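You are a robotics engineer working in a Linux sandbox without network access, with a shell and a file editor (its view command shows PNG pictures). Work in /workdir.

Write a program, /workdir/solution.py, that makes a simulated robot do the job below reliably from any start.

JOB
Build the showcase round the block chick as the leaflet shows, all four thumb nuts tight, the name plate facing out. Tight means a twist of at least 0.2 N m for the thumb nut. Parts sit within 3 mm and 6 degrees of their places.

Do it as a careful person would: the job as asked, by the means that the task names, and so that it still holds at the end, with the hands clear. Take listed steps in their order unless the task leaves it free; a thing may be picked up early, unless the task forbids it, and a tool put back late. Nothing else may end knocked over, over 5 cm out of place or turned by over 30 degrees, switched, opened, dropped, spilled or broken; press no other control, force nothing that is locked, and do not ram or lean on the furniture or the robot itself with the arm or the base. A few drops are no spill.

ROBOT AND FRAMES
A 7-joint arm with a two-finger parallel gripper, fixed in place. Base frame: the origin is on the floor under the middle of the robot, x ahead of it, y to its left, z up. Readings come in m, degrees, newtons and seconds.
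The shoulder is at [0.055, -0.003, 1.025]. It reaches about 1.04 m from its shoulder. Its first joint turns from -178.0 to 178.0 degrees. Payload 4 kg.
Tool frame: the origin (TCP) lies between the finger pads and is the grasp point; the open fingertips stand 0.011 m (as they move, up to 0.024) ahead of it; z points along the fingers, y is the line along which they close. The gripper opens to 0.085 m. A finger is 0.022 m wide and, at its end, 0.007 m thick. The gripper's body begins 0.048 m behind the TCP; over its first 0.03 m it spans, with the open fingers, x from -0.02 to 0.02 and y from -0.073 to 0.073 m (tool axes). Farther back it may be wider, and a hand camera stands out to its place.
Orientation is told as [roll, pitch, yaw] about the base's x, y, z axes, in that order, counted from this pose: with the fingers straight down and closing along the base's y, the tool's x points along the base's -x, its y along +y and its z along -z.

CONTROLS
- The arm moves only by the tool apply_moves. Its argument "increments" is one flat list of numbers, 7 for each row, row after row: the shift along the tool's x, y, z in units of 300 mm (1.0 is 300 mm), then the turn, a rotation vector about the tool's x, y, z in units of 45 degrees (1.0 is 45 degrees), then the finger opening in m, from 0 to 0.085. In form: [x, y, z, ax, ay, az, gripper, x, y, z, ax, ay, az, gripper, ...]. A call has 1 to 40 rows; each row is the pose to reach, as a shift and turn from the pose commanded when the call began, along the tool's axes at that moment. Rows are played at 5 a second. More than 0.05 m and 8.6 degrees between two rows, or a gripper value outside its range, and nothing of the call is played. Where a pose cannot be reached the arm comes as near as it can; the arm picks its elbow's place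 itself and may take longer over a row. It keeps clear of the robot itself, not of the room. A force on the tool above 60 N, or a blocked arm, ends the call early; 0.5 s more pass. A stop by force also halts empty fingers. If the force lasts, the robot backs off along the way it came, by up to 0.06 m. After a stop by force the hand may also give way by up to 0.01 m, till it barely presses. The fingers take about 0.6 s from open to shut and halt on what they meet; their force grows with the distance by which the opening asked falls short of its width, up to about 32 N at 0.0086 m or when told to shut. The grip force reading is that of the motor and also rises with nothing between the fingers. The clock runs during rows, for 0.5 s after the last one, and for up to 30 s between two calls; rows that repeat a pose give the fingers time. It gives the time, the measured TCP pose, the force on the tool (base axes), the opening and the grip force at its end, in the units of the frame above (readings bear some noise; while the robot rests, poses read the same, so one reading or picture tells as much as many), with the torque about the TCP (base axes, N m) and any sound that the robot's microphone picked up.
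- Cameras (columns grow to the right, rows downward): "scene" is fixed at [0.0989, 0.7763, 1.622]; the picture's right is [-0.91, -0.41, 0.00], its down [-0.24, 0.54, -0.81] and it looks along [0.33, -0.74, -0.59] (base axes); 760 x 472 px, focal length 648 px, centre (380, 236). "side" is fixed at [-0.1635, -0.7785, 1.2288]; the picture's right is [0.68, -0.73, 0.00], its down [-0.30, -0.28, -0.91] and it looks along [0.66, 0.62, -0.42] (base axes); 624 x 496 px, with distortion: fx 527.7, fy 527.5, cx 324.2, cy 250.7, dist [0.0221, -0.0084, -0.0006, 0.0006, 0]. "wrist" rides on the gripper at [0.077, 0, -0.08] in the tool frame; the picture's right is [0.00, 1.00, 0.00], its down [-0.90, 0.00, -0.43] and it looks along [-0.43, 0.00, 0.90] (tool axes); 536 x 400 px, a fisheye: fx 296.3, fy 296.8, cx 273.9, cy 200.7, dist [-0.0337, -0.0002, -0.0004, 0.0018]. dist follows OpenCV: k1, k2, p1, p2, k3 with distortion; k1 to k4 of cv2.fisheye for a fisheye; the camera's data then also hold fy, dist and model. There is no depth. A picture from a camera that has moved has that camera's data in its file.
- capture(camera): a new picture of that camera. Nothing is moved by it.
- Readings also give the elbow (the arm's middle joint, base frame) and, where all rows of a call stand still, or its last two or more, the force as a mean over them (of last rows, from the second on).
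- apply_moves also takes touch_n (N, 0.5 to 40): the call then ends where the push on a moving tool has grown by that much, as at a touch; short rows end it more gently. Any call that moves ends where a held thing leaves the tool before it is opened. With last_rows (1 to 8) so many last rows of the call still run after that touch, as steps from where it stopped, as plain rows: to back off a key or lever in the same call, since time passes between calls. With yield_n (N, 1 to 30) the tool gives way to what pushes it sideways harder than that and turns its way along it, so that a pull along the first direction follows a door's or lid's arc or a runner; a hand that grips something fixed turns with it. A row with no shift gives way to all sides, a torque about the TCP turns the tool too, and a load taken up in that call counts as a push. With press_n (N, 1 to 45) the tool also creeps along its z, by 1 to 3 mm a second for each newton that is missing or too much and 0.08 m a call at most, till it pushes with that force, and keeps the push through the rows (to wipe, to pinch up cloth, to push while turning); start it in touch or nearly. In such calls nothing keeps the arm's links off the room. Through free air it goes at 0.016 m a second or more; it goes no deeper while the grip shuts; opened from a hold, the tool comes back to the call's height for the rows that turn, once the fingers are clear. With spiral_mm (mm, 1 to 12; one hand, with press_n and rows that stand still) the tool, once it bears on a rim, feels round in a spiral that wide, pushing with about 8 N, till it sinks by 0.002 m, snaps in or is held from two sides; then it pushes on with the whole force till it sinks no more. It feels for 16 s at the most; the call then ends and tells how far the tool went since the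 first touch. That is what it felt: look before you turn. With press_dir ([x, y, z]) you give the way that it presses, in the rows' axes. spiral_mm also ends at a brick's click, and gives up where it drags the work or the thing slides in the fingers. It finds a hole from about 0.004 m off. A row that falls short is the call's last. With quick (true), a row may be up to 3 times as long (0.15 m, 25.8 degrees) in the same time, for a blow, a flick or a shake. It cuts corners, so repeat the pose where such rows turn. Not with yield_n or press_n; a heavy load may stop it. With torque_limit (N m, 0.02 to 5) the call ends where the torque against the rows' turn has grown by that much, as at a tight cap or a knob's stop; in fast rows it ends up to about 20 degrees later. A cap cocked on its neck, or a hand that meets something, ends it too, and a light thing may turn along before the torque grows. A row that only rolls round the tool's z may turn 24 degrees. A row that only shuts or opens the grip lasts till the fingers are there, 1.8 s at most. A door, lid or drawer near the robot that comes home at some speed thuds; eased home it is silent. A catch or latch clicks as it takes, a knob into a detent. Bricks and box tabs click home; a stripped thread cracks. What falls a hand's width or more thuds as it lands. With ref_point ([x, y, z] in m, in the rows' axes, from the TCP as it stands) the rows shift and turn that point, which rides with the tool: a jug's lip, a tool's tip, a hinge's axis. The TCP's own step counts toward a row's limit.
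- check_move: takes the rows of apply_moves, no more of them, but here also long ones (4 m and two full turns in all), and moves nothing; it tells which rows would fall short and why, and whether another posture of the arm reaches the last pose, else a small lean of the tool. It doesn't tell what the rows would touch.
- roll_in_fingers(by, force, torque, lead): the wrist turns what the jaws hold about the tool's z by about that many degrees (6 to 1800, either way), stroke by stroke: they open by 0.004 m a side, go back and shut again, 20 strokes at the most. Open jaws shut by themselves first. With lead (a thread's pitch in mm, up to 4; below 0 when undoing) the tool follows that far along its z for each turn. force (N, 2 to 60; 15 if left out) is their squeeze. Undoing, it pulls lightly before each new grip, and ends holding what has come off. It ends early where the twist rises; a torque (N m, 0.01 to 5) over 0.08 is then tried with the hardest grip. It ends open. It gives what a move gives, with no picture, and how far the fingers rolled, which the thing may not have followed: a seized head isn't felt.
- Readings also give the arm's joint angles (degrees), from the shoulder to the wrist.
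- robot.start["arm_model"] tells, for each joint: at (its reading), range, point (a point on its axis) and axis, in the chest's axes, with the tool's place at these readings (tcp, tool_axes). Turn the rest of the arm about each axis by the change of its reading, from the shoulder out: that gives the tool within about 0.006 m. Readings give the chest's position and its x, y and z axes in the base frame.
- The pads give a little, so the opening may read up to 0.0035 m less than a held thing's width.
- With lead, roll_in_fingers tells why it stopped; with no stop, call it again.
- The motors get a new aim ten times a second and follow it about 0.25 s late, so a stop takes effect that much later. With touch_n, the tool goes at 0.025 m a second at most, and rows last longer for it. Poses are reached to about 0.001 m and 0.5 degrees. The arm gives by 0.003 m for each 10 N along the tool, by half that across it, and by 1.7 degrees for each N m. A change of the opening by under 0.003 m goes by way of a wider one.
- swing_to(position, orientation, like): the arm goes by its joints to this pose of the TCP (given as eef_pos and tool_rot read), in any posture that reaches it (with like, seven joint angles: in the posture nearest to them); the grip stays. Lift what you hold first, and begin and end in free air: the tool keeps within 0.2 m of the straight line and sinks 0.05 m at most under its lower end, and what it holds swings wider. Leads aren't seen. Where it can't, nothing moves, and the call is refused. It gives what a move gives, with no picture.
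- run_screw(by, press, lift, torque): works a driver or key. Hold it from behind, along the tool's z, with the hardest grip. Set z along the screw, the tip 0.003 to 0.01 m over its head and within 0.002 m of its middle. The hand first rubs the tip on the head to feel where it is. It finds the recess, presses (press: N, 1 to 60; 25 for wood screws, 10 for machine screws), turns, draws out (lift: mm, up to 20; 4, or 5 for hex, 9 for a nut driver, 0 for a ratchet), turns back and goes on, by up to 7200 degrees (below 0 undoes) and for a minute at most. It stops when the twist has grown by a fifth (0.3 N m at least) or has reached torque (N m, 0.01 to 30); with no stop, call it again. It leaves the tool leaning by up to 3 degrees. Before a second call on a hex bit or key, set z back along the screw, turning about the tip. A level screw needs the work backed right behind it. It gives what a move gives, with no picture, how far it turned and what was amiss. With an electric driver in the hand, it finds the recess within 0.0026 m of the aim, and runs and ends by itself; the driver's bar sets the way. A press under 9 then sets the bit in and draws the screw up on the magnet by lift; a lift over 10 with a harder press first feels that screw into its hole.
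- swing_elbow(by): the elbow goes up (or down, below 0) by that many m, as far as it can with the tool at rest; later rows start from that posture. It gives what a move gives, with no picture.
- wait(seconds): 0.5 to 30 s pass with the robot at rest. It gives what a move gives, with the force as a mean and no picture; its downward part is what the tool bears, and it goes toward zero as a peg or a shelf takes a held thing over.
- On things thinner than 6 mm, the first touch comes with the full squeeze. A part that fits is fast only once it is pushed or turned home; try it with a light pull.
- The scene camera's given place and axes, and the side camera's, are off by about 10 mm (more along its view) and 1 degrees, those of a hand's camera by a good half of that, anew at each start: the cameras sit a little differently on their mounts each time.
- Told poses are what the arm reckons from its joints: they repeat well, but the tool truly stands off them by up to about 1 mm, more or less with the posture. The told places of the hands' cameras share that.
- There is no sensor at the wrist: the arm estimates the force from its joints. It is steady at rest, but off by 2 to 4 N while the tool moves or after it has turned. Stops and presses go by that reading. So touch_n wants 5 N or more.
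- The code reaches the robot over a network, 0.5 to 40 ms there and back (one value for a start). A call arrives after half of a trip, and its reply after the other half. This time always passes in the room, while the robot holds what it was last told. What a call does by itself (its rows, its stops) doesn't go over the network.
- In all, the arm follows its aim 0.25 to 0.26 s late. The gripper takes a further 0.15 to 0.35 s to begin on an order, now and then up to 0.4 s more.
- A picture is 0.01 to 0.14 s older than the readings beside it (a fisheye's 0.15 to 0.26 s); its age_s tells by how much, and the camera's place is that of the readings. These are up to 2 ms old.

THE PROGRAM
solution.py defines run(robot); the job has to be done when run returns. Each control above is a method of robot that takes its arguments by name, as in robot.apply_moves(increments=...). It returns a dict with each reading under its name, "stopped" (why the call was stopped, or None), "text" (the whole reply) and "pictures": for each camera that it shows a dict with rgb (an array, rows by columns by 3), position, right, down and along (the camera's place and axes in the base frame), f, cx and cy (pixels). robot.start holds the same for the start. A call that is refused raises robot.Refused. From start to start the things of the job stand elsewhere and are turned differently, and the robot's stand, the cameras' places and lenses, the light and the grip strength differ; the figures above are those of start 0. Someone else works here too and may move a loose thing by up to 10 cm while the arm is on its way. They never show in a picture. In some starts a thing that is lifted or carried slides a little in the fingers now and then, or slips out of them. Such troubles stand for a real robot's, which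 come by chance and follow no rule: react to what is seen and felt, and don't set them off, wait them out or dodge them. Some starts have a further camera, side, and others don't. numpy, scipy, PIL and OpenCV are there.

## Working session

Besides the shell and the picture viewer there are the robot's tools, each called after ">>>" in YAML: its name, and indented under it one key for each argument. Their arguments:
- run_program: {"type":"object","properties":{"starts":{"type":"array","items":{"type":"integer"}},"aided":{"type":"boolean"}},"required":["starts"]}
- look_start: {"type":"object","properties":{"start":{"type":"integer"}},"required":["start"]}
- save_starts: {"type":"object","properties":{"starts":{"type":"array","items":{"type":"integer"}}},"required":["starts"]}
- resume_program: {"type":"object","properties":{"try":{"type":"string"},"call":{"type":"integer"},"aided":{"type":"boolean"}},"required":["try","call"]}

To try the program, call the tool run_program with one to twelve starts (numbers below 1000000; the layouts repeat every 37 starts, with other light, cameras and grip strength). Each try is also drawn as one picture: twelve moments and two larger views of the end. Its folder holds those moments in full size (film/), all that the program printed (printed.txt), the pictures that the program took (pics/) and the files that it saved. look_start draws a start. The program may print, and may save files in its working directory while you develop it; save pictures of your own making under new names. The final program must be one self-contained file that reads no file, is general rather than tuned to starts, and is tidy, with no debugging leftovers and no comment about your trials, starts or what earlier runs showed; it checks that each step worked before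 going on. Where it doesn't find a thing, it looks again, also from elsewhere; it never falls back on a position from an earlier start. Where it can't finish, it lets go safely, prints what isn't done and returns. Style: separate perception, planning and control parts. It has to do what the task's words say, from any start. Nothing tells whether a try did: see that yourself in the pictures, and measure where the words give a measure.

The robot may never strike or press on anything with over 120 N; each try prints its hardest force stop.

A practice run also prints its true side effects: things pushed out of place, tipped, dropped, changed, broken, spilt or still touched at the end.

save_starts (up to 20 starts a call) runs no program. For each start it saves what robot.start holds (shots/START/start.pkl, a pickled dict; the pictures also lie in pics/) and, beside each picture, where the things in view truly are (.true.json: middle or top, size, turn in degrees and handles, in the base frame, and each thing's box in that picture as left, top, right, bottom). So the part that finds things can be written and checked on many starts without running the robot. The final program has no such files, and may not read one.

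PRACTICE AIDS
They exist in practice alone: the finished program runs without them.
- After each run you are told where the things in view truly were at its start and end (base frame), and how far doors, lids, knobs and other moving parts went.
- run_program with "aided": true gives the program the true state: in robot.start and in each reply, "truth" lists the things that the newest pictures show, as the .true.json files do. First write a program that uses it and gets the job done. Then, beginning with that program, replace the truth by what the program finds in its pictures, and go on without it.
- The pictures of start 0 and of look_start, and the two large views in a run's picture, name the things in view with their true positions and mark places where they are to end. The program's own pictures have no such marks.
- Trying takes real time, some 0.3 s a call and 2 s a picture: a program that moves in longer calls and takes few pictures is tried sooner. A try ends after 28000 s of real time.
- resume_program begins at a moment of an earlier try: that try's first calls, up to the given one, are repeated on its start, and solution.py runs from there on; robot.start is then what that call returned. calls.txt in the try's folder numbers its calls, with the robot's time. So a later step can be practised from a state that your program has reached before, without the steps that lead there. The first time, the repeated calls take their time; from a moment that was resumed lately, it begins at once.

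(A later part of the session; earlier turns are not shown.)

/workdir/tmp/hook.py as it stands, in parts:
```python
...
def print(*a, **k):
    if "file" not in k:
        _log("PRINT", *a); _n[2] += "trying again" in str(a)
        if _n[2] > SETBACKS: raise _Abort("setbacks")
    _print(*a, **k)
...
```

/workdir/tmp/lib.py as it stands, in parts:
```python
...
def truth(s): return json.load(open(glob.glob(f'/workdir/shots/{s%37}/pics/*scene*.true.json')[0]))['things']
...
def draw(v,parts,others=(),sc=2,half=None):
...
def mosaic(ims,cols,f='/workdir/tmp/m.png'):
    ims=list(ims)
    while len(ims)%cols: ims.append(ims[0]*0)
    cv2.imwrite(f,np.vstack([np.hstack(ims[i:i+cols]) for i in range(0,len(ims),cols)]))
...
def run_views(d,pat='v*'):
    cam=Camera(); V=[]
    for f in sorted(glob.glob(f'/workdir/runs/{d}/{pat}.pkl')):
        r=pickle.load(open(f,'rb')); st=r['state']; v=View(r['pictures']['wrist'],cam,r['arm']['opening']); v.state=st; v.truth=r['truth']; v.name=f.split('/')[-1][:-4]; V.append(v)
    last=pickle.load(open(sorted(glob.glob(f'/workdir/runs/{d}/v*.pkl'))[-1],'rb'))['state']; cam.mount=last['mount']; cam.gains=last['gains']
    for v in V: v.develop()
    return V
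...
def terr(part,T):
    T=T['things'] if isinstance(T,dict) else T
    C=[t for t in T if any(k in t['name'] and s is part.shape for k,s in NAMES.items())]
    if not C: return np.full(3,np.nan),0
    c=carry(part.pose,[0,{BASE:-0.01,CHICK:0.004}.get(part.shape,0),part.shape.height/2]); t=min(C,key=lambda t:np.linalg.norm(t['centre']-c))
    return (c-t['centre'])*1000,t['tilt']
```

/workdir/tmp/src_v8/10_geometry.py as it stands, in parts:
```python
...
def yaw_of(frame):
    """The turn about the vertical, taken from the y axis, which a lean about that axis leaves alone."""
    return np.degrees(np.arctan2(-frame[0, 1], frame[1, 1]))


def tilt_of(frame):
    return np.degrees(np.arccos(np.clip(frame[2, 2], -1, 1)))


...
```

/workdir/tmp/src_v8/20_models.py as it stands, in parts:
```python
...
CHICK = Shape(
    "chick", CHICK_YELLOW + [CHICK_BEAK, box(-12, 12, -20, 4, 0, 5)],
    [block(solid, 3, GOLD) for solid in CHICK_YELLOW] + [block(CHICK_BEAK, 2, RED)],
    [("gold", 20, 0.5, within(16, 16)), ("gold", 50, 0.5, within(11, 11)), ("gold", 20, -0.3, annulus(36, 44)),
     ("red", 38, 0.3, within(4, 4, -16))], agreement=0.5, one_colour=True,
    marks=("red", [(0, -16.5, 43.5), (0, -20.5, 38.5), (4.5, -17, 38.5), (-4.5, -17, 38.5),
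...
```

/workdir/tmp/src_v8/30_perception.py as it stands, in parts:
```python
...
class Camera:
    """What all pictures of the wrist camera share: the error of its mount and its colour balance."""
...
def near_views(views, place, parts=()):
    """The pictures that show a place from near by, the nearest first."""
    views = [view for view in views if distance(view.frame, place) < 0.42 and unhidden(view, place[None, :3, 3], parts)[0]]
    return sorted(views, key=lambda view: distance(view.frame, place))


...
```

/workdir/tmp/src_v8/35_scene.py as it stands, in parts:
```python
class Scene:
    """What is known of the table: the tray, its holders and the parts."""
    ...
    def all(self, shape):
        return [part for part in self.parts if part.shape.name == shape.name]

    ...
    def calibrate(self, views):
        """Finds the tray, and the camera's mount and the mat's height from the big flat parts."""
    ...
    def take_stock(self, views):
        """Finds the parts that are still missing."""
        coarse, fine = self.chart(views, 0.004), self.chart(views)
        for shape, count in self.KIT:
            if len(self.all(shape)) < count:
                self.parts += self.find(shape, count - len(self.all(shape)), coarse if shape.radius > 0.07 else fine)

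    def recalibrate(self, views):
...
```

View /workdir/tmp/m.png

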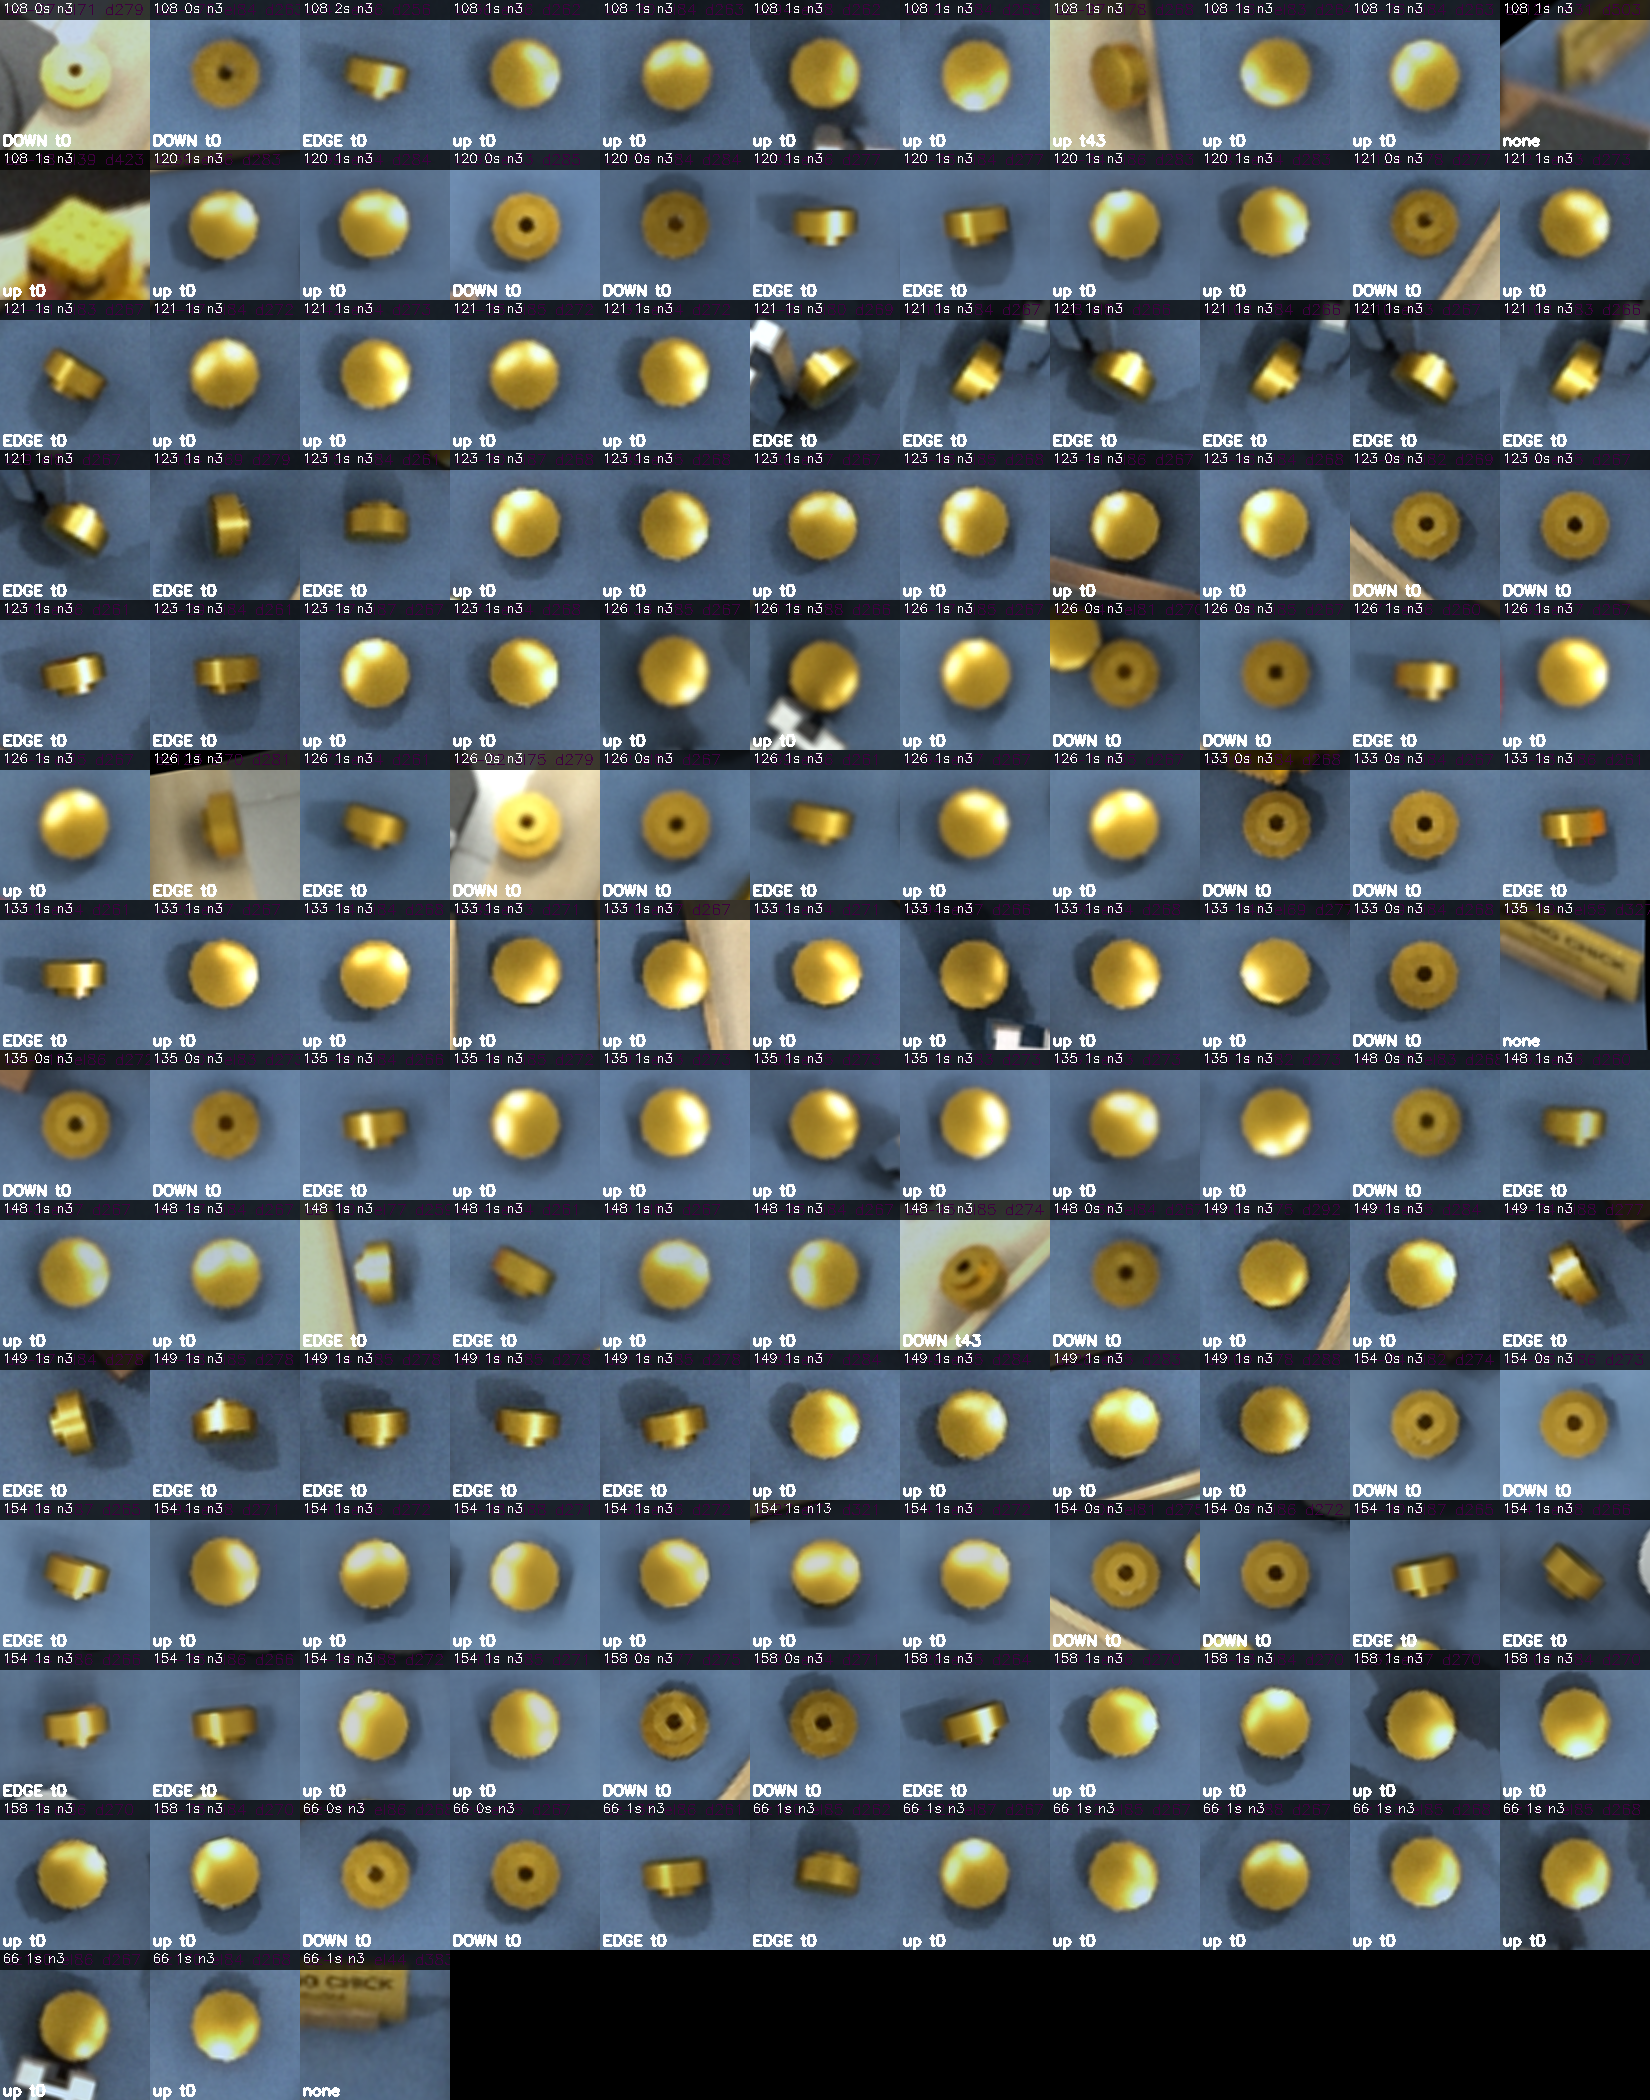

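```bash
cd /workdir && export OMP_NUM_THREADS=1 && cat > tmp/s6.py <<'E'
exec(open('tmp/lib.py').read())
ims=[]
for d in sys.argv[1:]:
    s=int(d.split('start')[1]); V=run_views(d,'v0[01]*')[:10]; cam=Camera()
    for v in V: v.camera=cam
    sc=Scene(V[0].state['tray']); sc.camera=cam; sc.calibrate(V); sc.take_stock(V)
    T=truth(s); p=sc.all(CHICK)[0]; print(d,'before',terr(p,T),tilt_of(p.pose),yaw_of(p.pose),p.quality,p.fallen)
    sc.recalibrate(V); print(d,'after',terr(p,T),tilt_of(p.pose),yaw_of(p.pose),p.quality,[ (t['centre'],t['yaw'],t['tilt']) for t in T if 'chick' in t['name']])
    ims+=[draw(v,[p],sc.things,4,150) for v in near_views(V,p.pose)[:4]]
mosaic(ims,4)
E
python3 tmp/s6.py 028_start126 029_start126 2>&1 | tail; grep -n "def terr" -A8 tmp/lib.py | cut -c1-220
```

```text
028_start126 before (array([-4.03, -7.37, -2.81]), 10) 8.39998066428738 -170.82527528505696 0.6804597701149425 False
028_start126 after (array([-4.14, -7.53, -2.43]), 10) 8.399980040178459 -170.00867596416245 0.6199575371549894 [([0.416, 0.144, 0.771], -77.0, 10)]
029_start126 before (array([-1.15, -2.96, -0.14]), 10) 8.916540197402849 -79.19095091623463 0.6688034188034188 False
029_start126 after (array([-1.17, -3.09, -0.84]), 10) 8.916540382918024 -79.02283597866187 0.6551724137931034 [([0.416, 0.144, 0.771], -77.0, 10)]
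83:def terr(part,T):
84-    T=T['things'] if isinstance(T,dict) else T
85-    C=[t for t in T if any(k in t['name'] and s is part.shape for k,s in NAMES.items())]
86-    if not C: return np.full(3,np.nan),0
87-    c=carry(part.pose,[0,{BASE:-0.01,CHICK:0.004}.get(part.shape,0),part.shape.height/2]); t=min(C,key=lambda t:np.linalg.norm(t['centre']-c))
88-    return (c-t['centre'])*1000,t['tilt']
```

View /workdir/tmp/m.png

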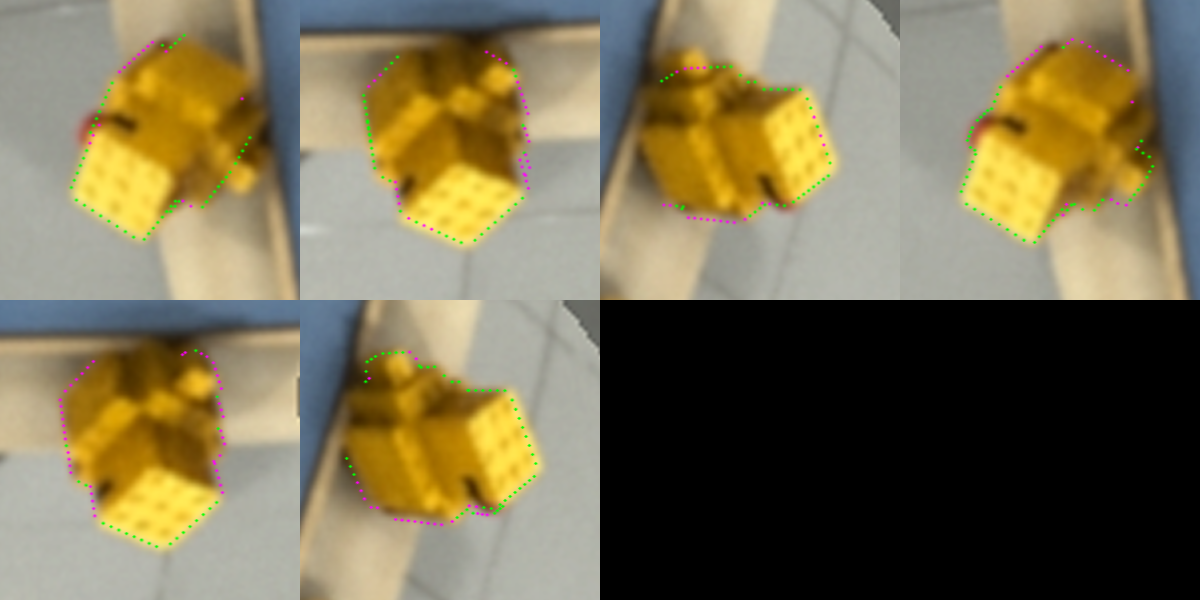

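```bash
cd /workdir && cat src/30_perception.py
```

```text
# ======================================================================== perception

MAT_COLOUR = np.array([84.0, 106.0, 132.0])
NOMINAL_MAT_HEIGHT = 0.75
GLARE = 0.6  # how many pixels an overexposed face spreads beyond its edge

# Expected errors of a pose: its shift along (m) and its turn about (degrees) the three axes.
FLAT = (0.01, 0.01, 1e-5, 1e-3, 1e-3, 10)
ANY_WAY_ROUND = (0.01, 0.01, 1e-5, 1e-3, 1e-3, 20)
LOOSE = (0.01, 0.01, 0.005, 15, 15, 15)
NEARLY_FLAT = (0.01, 0.01, 0.001, 0.7, 0.7, 10)
IN_RACK = (0.003, 0.003, 3e-4, 1, 1, 0.5)
ON_EDGE = (0.003, 5e-4, 3e-4, 0.5, 0.05, 0.5)
ON_BASE = (1e-3, 1e-3, 1e-5, 1e-3, 1e-3, 1)
# The same for a held part, along the tool's axes.
FIRM = (1e-3, 2e-4, 3e-4, 0.2, 0.3, 0.5)
SLID = (1.5e-3, 2e-4, 4e-3, 0.3, 2, 0.7)
HANGING = (2e-3, 1e-3, 4e-3, 2, 5, 1)


class Part:
    """A thing at a pose. riders: the shapes that are mounted on it, each with its pose in the part's frame."""

    def __init__(self, shape, place, riders=(), held=False, fallen=False):
        self.shape, self.pose, self.riders, self.held, self.fallen = shape, place, list(riders), held, fallen
        self.quality, self.edges_seen = 0.0, 0
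        self.home, self.pinches = place, []  # where it last stood, and the tool poses that were tried on it after a fall

    def at(self, place):
        return Part(self.shape, place, self.riders, self.held, self.fallen)

    @property
    def edges(self):
        return self.shape.held_edges if self.held else self.shape.fallen_edges if self.fallen else self.shape.edges

    @property
    def members(self):
        return [self, *(Part(shape, self.pose @ local) for shape, local in self.riders)]

    @property
    def position(self):
        return self.pose[:3, 3]

    @property
    def middle(self):
        return carry(self.pose, self.shape.height / 2 * UP)

    @property
    def recognised(self):
        return self.quality >= (0.42 if self.riders else self.shape.agreement)

    def merit(self, edges_due):
        """The share of its edges that were found, less where the pose hides some that ought to show."""
        return self.quality * min(1, self.edges_seen / max(1, edges_due))


class Camera:
    """What all pictures of the wrist camera share: the error of its mount and its colour balance."""

    def __init__(self):
        self.mount = np.eye(4)
        self.gains = np.ones(3, np.float32)

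    def balance(self, views):
        """Sets the gains by the mat, which is the bluest large thing in the pictures."""
        pixels, blue = (np.array(values) for values in zip(*((view.rgb, blueness(view.rgb)) for view in views)))
        self.gains = np.float32(MAT_COLOUR / np.median(pixels[blue > np.percentile(blue, 88) - 0.04], 0))
        for view in views:
            view.develop()


class View:
    """A picture of the wrist camera, a fisheye."""

    def __init__(self, picture, camera, opening):
        self.camera, self.rgb = camera, picture["rgb"]
        left, _, right = np.linalg.svd(np.array([picture["right"], picture["down"], picture["along"]], float).T)
        self.told = pose(picture["position"], left @ right)
        self.focal = np.array([picture["f"], picture.get("fy", picture["f"])])
        self.centre = np.array([picture["cx"], picture["cy"]])
        self.distortion = np.array(picture["dist"])
        self.opening = opening
        self.develop()

    @property
    def frame(self):
        return self.told @ self.camera.mount

    def develop(self):
        rgb = np.float32(self.rgb) * self.camera.gains
        self.image = np.dstack([rgb, 400 * (rgb[..., 1] - rgb[..., 2]) / (rgb.sum(2) + 60)])
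        self.colours, self.clipped = {}, ramp(np.float32(self.rgb), 235, 250)
        self.free = self.clear_of_fingers()

    def clear_of_fingers(self):
        free = np.zeros(self.rgb.shape[:2], np.uint8)
        cv2.circle(free[:-6], tuple(int(c) for c in self.centre), 295, 1, -1)
        axes = np.array([[0, 1, 0], np.cross(CAMERA_AXIS, [0, 1, 0]), CAMERA_AXIS]).T
        tool = self.told @ inverse(pose(CAMERA_PLACE, axes))
        for corners in hand_corners(self.opening, self.opening)[:4].reshape(-1, 8, 3):
            cv2.fillConvexPoly(free, cv2.convexHull(self.project(carry(tool, corners)).astype(np.int32)), 0)
        return cv2.erode(free, np.ones((7, 7)), borderValue=0).astype(np.float32)

    def project(self, points):
        local = carry(inverse(self.frame), points)
        radius = np.hypot(local[..., 0], local[..., 1]) + 1e-12
        angle = np.arctan2(radius, local[..., 2])
        bent = angle * np.polyval([*self.distortion[::-1], 1], np.minimum(angle, 1.3) ** 2)
        return self.centre + self.focal * local[..., :2] * (bent / radius)[..., None]

    def colour(self, name):
        """How well each pixel has the named colour, from 0 to 1. A channel that is overexposed is taken to be the brightest."""
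        if name not in self.colours:
            rgb, clipped = self.image[..., :3], self.clipped
            red, green, blue = cv2.split(cv2.GaussianBlur(rgb + clipped * (rgb.max(2, keepdims=True) - rgb), (0, 0), 0.6))
            total = red + green + blue + 20
            redness, yellowness = (red - green) / total, (green - blue) / total
            grey = ramp(np.hypot(redness + 0.007, yellowness), 0.04, 0.02)
            self.colours[name] = {
                "blue": lambda: ramp(yellowness, -0.025, -0.05) * ramp(redness, 0, -0.025),
                "dark": lambda: grey * ramp(total, 460, 380),
                "white": lambda: grey * ramp(total, 360, 440),
                "brown": lambda: ramp(abs(redness - 0.11), 0.07, 0.045) * ramp(abs(yellowness - 0.09), 0.07, 0.05),
                "gold": lambda: ramp(yellowness, 0.1, 0.14) * ramp(yellowness - redness, 0.03, 0.07),
                "red": lambda: ramp(redness - yellowness, 0.1, 0.2),
                "mint": lambda: np.maximum(ramp(redness, -0.01, -0.025), clipped[..., 1] * grey)
                * ramp(yellowness, -0.03, -0.01) * ramp(total, 460, 580),
                "green": lambda: ramp(abs(redness + 0.095), 0.078, 0.05) * ramp(yellowness, -0.03, -0.005) * ramp(total, 250, 330),
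            }[name]().astype(np.float32)
        return self.colours[name]


def blueness(rgb):
    red, green, blue = cv2.split(cv2.GaussianBlur(np.float32(rgb), (0, 0), 1))
    return (blue - np.maximum(red, green + (red - blue) / 2)) / (red + green + blue + 30)


def sample(image, pixels, how=cv2.INTER_LINEAR):
    pixels = np.float32(pixels)
    if pixels.ndim == 2:
        return sample(image, pixels[None], how)[0]
    return cv2.remap(image, pixels[..., 0], pixels[..., 1], how)


def pierced(solids, eye, points, beyond=False):
    """Which of the lines from the eye to the points (or on beyond them) pass through one of the solids."""
    way = (points - eye + 1e-9)[:, None]
    lower, upper = (solids[:, 0:6:2] - eye) / way, (solids[:, 1:6:2] - eye) / way
    enter, leave = np.minimum(lower, upper).max(2), np.maximum(lower, upper).min(2)
    offset = eye[:2] - (solids[:, 0:4:2] + solids[:, 1:4:2]) / 2
    square = np.sum(way[..., :2] ** 2, 2)
    nearest = -np.sum(way[..., :2] * offset, 2) / square
    spare = nearest ** 2 - (np.sum(offset ** 2, 1) - ((solids[:, 1] - solids[:, 0]) / 2) ** 2) / square
    half = np.where(solids[:, 6] > 0, np.sign(spare) * np.sqrt(abs(spare)), np.inf)
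    enter, leave = np.maximum(enter, nearest - half), np.minimum(leave, nearest + half)
    return np.any((enter < leave) & (beyond | (enter < 1)), 1)


def unhidden(view, points, parts):
    eye = view.frame[:3, 3]
    shown = sample(view.free, view.project(points)) > 0.99
    for part in parts:
        if shown.any() and (part.held or not part.shape.clear):
            back = inverse(part.pose)
            shown[shown] = ~pierced(part.shape.solids, carry(back, eye), carry(back, points[shown]))
    return shown


def near_views(views, place, parts=()):
    """The pictures that show a place from near by, the nearest first."""
    views = [view for view in views if distance(view.frame, place) < 0.42 and unhidden(view, place[None, :3, 3], parts)[0]]
    return sorted(views, key=lambda view: distance(view.frame, place))


def visible_edges(view, part, others):
    edges, eye = part.edges, carry(inverse(part.pose), view.frame[:3, 3])
    sight = eye - edges[:, :3]
    first, second = (np.sum(sight * edges[:, k:k + 3], 1) / np.linalg.norm(sight, axis=1) for k in (3, 6))
    shows = (first * second < 0) | ((first > 0) & (edges[:, 13] > 0))
    edges = edges[shows & (np.hypot(first, second) > (0.05 if part.held else 0.25))]
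    if len(edges) and part.shape.one_colour:
        edges = edges[~pierced(part.shape.solids, eye, edges[:, :3] + 1.5 * MM * (edges[:, 3:6] + edges[:, 6:9]), True)]
    if len(edges):
        sight = eye - edges[:, :3]
        lifted = edges[:, :3] + 1.5 * MM * sight / np.linalg.norm(sight, axis=1)[:, None] + 0.2 * MM * edges[:, 6:9]
        edges = edges[unhidden(view, carry(part.pose, lifted), {part, *others})]
    return edges


def measure_edges(view, part, others, reach):
    """Seeks the part's edges within reach pixels of where they are expected.

    Gives for each visible sample its point, the pixels that it moves across the edge for each metre
    along the base's axes, and how many pixels off the edge lies (nan where there is none).
    """
    edges = visible_edges(view, part, others)
    if not len(edges):
        return np.zeros((0, 3)), np.zeros((0, 3)), np.zeros(0)
    points, axes = carry(part.pose, edges[:, :3]), part.pose[:3, :3]
    pixels = view.project(points)
    slopes = np.stack([view.project(points + 1e-5 * step) - pixels for step in np.eye(3)], 2) / 1e-5
    along = np.einsum("nij,nj->ni", slopes, np.cross(edges[:, 3:6], edges[:, 6:9]) @ axes.T)
    along /= np.linalg.norm(along, axis=1)[:, None] + 1e-9
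    across = along[:, ::-1] * (-1, 1)
    across *= np.sign(np.einsum("ni,nij,nj->n", across, slopes, edges[:, 6:9] @ axes.T))[:, None]
    steps = np.arange(-reach - 1, reach + 1.01, 0.5)
    line = pixels[:, None] + steps[:, None] * across[:, None]
    profile = sum(sample(view.image, line + k * along[:, None], cv2.INTER_CUBIC) for k in (-1, 0, 1)) / 3
    change, mix, steps = profile[:, :-2] - profile[:, 2:], edges[:, 9:13], steps[1:-1]
    fall = np.where(mix.any(1)[:, None], np.einsum("nsc,nc->ns", change, mix), 0.6 * np.linalg.norm(change, axis=2))
    peaks = (fall[:, 1:-1] >= fall[:, :-2]) & (fall[:, 1:-1] >= fall[:, 2:])
    best = 1 + np.argmax(peaks * fall[:, 1:-1] * np.exp(-0.5 * (steps[1:-1] / reach) ** 2), 1)
    before, peak, after = (fall[np.arange(len(edges)), best + k] for k in (-1, 0, 1))
    offsets = steps[best] + 0.25 * (before - after) / np.minimum(before - 2 * peak + after, -1e-6)
    inner, outer = (sample(view.clipped, pixels + (offsets + side)[:, None] * across).mean(1) for side in (-2, 2))
    offsets -= GLARE * (inner - outer)
    found = (peak > 4) & (peak >= before) & (peak >= after)
    return points, np.einsum("ni,nij->nj", across, slopes), np.where(found, offsets, np.nan)


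def marks_seen(part, views):
    """How well the part's marks show their colour, from 0 to 1."""
    if not part.shape.marks:
        return 0
    colour, points = part.shape.marks
    points = carry(part.pose, np.array(points) * MM)
    values = np.concatenate([sample(view.colour(colour), view.project(points))[unhidden(view, points, [part])] for view in views])
    return values.sum() / (len(values) + 1)


def lettering(plate, view):
    """The share of dark print on the front of the name plate."""
    x, z = np.meshgrid(np.arange(-26, 26, 0.5), np.arange(9, 24, 0.5))
    face = carry(plate.pose, np.stack([x, 0 * x - 2.3, z], -1) * MM)
    brightness = sample(view.image, view.project(face))[..., :2].sum(2)
    return np.mean(brightness < 0.82 * np.percentile(brightness, 75, axis=0))


def hole_shows(nut, view):
    """Whether the picture shows a dark hole on top of a nut, which then lies upside down."""
    x, y = np.meshgrid(*[np.arange(-13, 13.1, 0.5)] * 2)
    top = nut.middle + np.stack([x, y, 0 * x + 7], -1) * MM
    brightness = cv2.GaussianBlur(sample(view.image, view.project(top))[..., :2].sum(2), (0, 0), 1.5)
    filled = cv2.morphologyEx(brightness, cv2.MORPH_CLOSE, cv2.getStructuringElement(cv2.MORPH_ELLIPSE, (17, 17)))
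    return np.min((brightness / (filled + 1))[np.hypot(x, y) < 7.5]) < 0.55


def twist(values):
    return pose(values[:3], Rotation.from_rotvec(values[3:6]).as_matrix())


def robust_solution(jacobian, offsets, weights, spread, so_far, scale):
    step = np.zeros(len(spread))
    for _ in range(5):
        weighted = jacobian.T * weights / (1 + ((offsets - jacobian @ step) / scale) ** 2)
        step = np.linalg.solve(weighted @ jacobian + np.diag(spread ** -2.0), weighted @ offsets - so_far / spread ** 2)
    return step


def fit(parts, views, others=(), errors=FLAT, reaches=(6, 4, 2.5, 2), axes=np.eye(3), calibrate=False):
    """Moves the parts till their edges agree with the pictures, and notes each one's share of edges found.

    errors hold along the given axes. With calibrate, the camera's mount and the parts' common height are fitted too.
    """
    to_radians = np.array([1, 1, 1, *np.radians([1, 1, 1])])
    shared = np.array([0.005] * 3 + [0.01] * 3 + [0.02]) * (1 if calibrate else 1e-6)
    posture = np.array([5e-4] * 3 + [1e-3] * 3) * (1 if len(views) > 1 else 1e-4)
    spread = np.concatenate([np.tile(errors * to_radians, len(parts)), np.tile(posture, len(views)), shared])
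    so_far, first_view = np.zeros(len(spread)), 6 * len(parts)
    for reach in reaches:
        rows, owners = [], []
        members = [(p, member) for p, part in enumerate(parts) for member in part.members]
        for p, member in members:
            for v, view in enumerate(views):
                points, slopes, offsets = measure_edges(view, member, [*(each for _, each in members), *others], reach)
                eye, eye_axes = view.frame[:3, 3], view.frame[:3, :3]
                row = np.zeros((len(points), len(spread) + 2))
                row[:, 6 * p:6 * p + 6] = np.hstack([slopes @ axes, np.cross(points - parts[p].position, slopes) @ axes])
                row[:, -9:-3] = -np.hstack([slopes @ eye_axes, np.cross(points - eye, slopes) @ eye_axes])
                row[:, first_view + 6 * v:first_view + 6 * v + 6] = row[:, -9:-3]
                row[:, -3], row[:, -2], row[:, -1] = slopes[:, 2], offsets, 4 * min(1, 25 / max(1, len(points)))
                rows.append(row)
                owners += [p] * len(points)
        rows, owners = np.vstack(rows), np.array(owners)
        found = rows[np.isfinite(rows[:, -2])]
        step = robust_solution(found[:, :-2], found[:, -2], found[:, -1], spread, so_far, reach / 4)
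        step_of_parts = step[:first_view].reshape(-1, 6)
        so_far[:first_view] += step[:first_view]
        so_far[-7:] += step[-7:]
        agree = np.nan_to_num(abs(rows[:, -2] - rows[:, :-2] @ step), nan=9) < 1
        for p, (part, values) in enumerate(zip(parts, step_of_parts)):
            turn = twist(np.concatenate([axes @ values[:3], axes @ values[3:]]))
            part.pose = pose(part.position + turn[:3, 3] + step[-1] * UP, turn[:3, :3] @ part.pose[:3, :3])
            part.edges_seen = np.sum(owners == p)
            part.quality = agree[owners == p].sum() / max(12, part.edges_seen)
        if calibrate:
            views[0].camera.mount = views[0].camera.mount @ twist(step[-7:-1])


class Map:
    """The table from above: the mean of what the pictures show at a given height over each cell."""

    def __init__(self, views, frame, half, cell=0.002):
        self.views, self.frame, self.cell = views, frame, cell
        x, y = np.meshgrid(*(np.arange(-h, h, cell) for h in half))
        self.cells = carry(frame, np.stack([x, y, 0 * x], -1))
        self.layers = {}

    def layer(self, colour, height):
        if (colour, height) not in self.layers:
            points, total, weight = self.cells + height * MM * UP, 0, 1e-6
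            for view in self.views:
                pixels = view.project(points)
                share = sample(view.free, pixels) / np.sum((points - view.frame[:3, 3]) ** 2, 2)
                total, weight = total + share * sample(view.colour(colour), pixels), weight + share
            self.layers[colour, height] = np.float32(total / weight)
        return self.layers[colour, height]

    def matches(self, shape, count, yaws=None):
        """The poses at which the shape's pattern fits best, with their scores, the best first."""
        half = int((shape.radius + 0.02) / self.cell)
        x, y = np.meshgrid(*[np.arange(-half, half + 1) * self.cell / MM] * 2)
        if yaws is None:
            yaws = np.arange(0, max(1, shape.repeat), np.clip(np.degrees(1.5 * self.cell / shape.radius), 2.5, 15))
        best, best_yaw = np.full(self.cells.shape[:2], -1.0), np.zeros(self.cells.shape[:2])
        for yaw in yaws:
            cos, sin, score = np.cos(np.radians(yaw)), np.sin(np.radians(yaw)), 0
            for colour, height, weight, region in shape.pattern:
                kernel = np.float32(region(cos * x + sin * y, cos * y - sin * x))
                score = score + cv2.filter2D(self.layer(colour, height), -1, kernel * weight / kernel.sum(),
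                                             borderType=cv2.BORDER_CONSTANT)
            best_yaw[score > best] = yaw
            best = np.maximum(best, score)
        found = []
        for _ in range(count):
            cell = np.unravel_index(best.argmax(), best.shape)
            found.append((best[cell], upright(self.cells[cell], yaw_of(self.frame) + best_yaw[cell])))
            best[np.linalg.norm(self.cells - self.cells[cell], axis=2) < 0.022] = -1
        return found


class Volume:
    """The space over the tray: how well the pictures agree that each cell lies in a patch of a shape's colour.

    What the known parts account for is left out.
    """

    CELL = 3 * MM

    def __init__(self, views, tray, shape, known):
        colour, width = shape.patches
        bounds = (-TRAY_HALF[0] - 70, TRAY_HALF[0] + 70), (-TRAY_HALF[1] - 70, TRAY_HALF[1] + 45), (-12, 140)
        axes = [np.arange(low * MM, high * MM, self.CELL) for low, high in bounds]
        self.shape, self.origin = shape, tray @ pose([axis[0] for axis in axes])
        cells = carry(tray, np.stack(np.meshgrid(*axes, indexing="ij"), -1)).reshape(len(axes[0]), -1, 3)
        known = np.vstack([carry(part.pose, part.shape.fallen_edges[:, :3]) for part in known])
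        total, weight = 0, 7
        for view in views:
            patches, free = cv2.morphologyEx(view.colour(colour), cv2.MORPH_TOPHAT, np.ones((width, width))), view.free.copy()
            for pixel in view.project(known).astype(int).tolist():
                cv2.circle(free, pixel, 7, 0, -1)
            pixels = view.project(cells)
            share = sample(free, pixels) / np.sum((cells - view.frame[:3, 3]) ** 2, 2)
            total, weight = total + share * sample(patches, pixels), weight + share
        self.values = np.float32(total / weight).reshape([len(axis) for axis in axes]) ** 2

    def score(self, values, edges, turns, middles):
        """How sharply the colour ends at the edges of the shape's upper faces, at each of the poses."""
        middle, axes = self.shape.height / 2 * UP, turns.as_matrix().transpose(0, 2, 1)
        faces, outwards = np.vstack([edges[:, 3:6], edges[:, 6:9]]), np.vstack([edges[:, 6:9], edges[:, 3:6]])
        contrast = 0
        for sign, offset in ((1, -MM if self.shape.clear else -3 * MM), (-1, 7 * MM)):
            points = (np.tile(edges[:, :3], (2, 1)) - middle + offset * outwards) @ axes + middles[:, None]
            cells = np.moveaxis(np.int32(points / self.CELL + 0.5), -1, 0)
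            contrast = contrast + sign * values.flat[np.ravel_multi_index(cells, values.shape, "clip")]
        weights = ramp(axes[..., 2] @ faces.T, *((-0.6, 0.3) if self.shape.clear else (0.2, 0.8)))
        lowest = np.min(axes[..., 2] @ (self.shape.corners - middle).T, 1) + middles[:, 2]
        return np.sum(weights * contrast, 1) / np.sqrt(weights.sum(1) + 1) * ramp(lowest, -0.01, 0) * ramp(lowest, 0.07, 0.04)

    def matches(self, count):
        """The poses that score best, by a random search that goes on from the best of each round."""
        shape, trials = self.shape, 30000
        edges, middle = RANDOM.permutation(shape.fallen_edges)[:64], shape.height / 2 * UP
        blurred = gaussian_filter(self.values, 1.2)
        odds = np.maximum(blurred - gaussian_filter(self.values, 4), 0).ravel().astype(float) ** 2 + 1e-12
        cells = np.unravel_index(RANDOM.choice(odds.size, trials, p=odds / odds.sum()), blurred.shape)
        turns = Rotation.from_quat(RANDOM.normal(size=(trials, 4)))
        middles = np.transpose(cells) * self.CELL - turns.apply(RANDOM.choice(edges[:, :3], trials) - middle)
        for values, kept, stride in ((blurred, 3000, 10), (blurred, 1000, 5), (self.values, 300, 2.5)):
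            scores = self.score(values, edges, turns, middles)
            best = np.argsort(-scores)[:kept]
            turns, middles, scores = turns[best], middles[best], scores[best]
            for _ in range(25):
                steps = RANDOM.normal(size=(kept, 6)) * stride * RANDOM.random((kept, 1))
                tried = Rotation.from_rotvec(1.5 * steps[:, 3:], degrees=True) * turns, middles + steps[:, :3] * MM
                gain = np.maximum(self.score(values, edges, *tried) - scores, 0)
                turns[gain > 0], middles[gain > 0], scores = tried[0][gain > 0], tried[1][gain > 0], scores + gain
        found = []
        for k in np.argsort(-scores):
            place = self.origin @ pose(middles[k], turns[k].as_matrix()) @ pose(-middle)
            if len(found) < count and all(mismatch(shape, place, other) > 10 * MM for other in found):
                found.append(place)
        return found


def turned_over(shape, place):
    return pivoted(place, about("x", 180), shape.height / 2 * UP)


def mismatch(shape, first, second):
    """How far apart the corners of a shape are at two poses, whichever corner is taken for which."""
    return cKDTree(carry(first, shape.corners)).query(carry(second, shape.corners))[0].max()


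def rough_tray(picture):
    """The tray's pose to within some centimetres: its mat is the bluest large thing in a fixed camera's picture."""
    x, y = np.meshgrid(*[np.arange(-1.1, 1.1, 0.005)] * 2)
    cells = np.stack([x, y, 0 * x + NOMINAL_MAT_HEIGHT], -1)
    local = (cells - picture["position"]) @ np.array([picture["right"], picture["down"], picture["along"]]).T
    pixels = local[..., :2] / np.maximum(local[..., 2:], 1e-3) * picture["f"] + (picture["cx"], picture["cy"])
    blue = blueness(picture["rgb"])
    mat = cells[sample(np.float32(blue > np.percentile(blue, 96) - 0.05), pixels) > 0.5]
    options = []
    for yaw in np.arange(0, 180, 1.5):
        turned = carry(about("z", -yaw), mat)
        counts = np.histogram2d(turned[:, 0], turned[:, 1], bins=320, range=[(-1.6, 1.6)] * 2)[0]
        size = (TRAY_HALF[1] // 5 - 1, TRAY_HALF[0] // 5)
        cover = cv2.GaussianBlur(cv2.boxFilter(np.float32(counts), -1, size, normalize=False), (0, 0), 1.5)
        middle = np.array(np.unravel_index(cover.argmax(), cover.shape)) * 0.01 - 1.595
        options.append((cover.max(), about("z", yaw) @ pose((*middle, NOMINAL_MAT_HEIGHT))))
    tray = max(options, key=lambda option: option[0])[1]
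    return tray if tray[:2, 1] @ tray[:2, 3] > 0 else tray @ about("z", 180)
```

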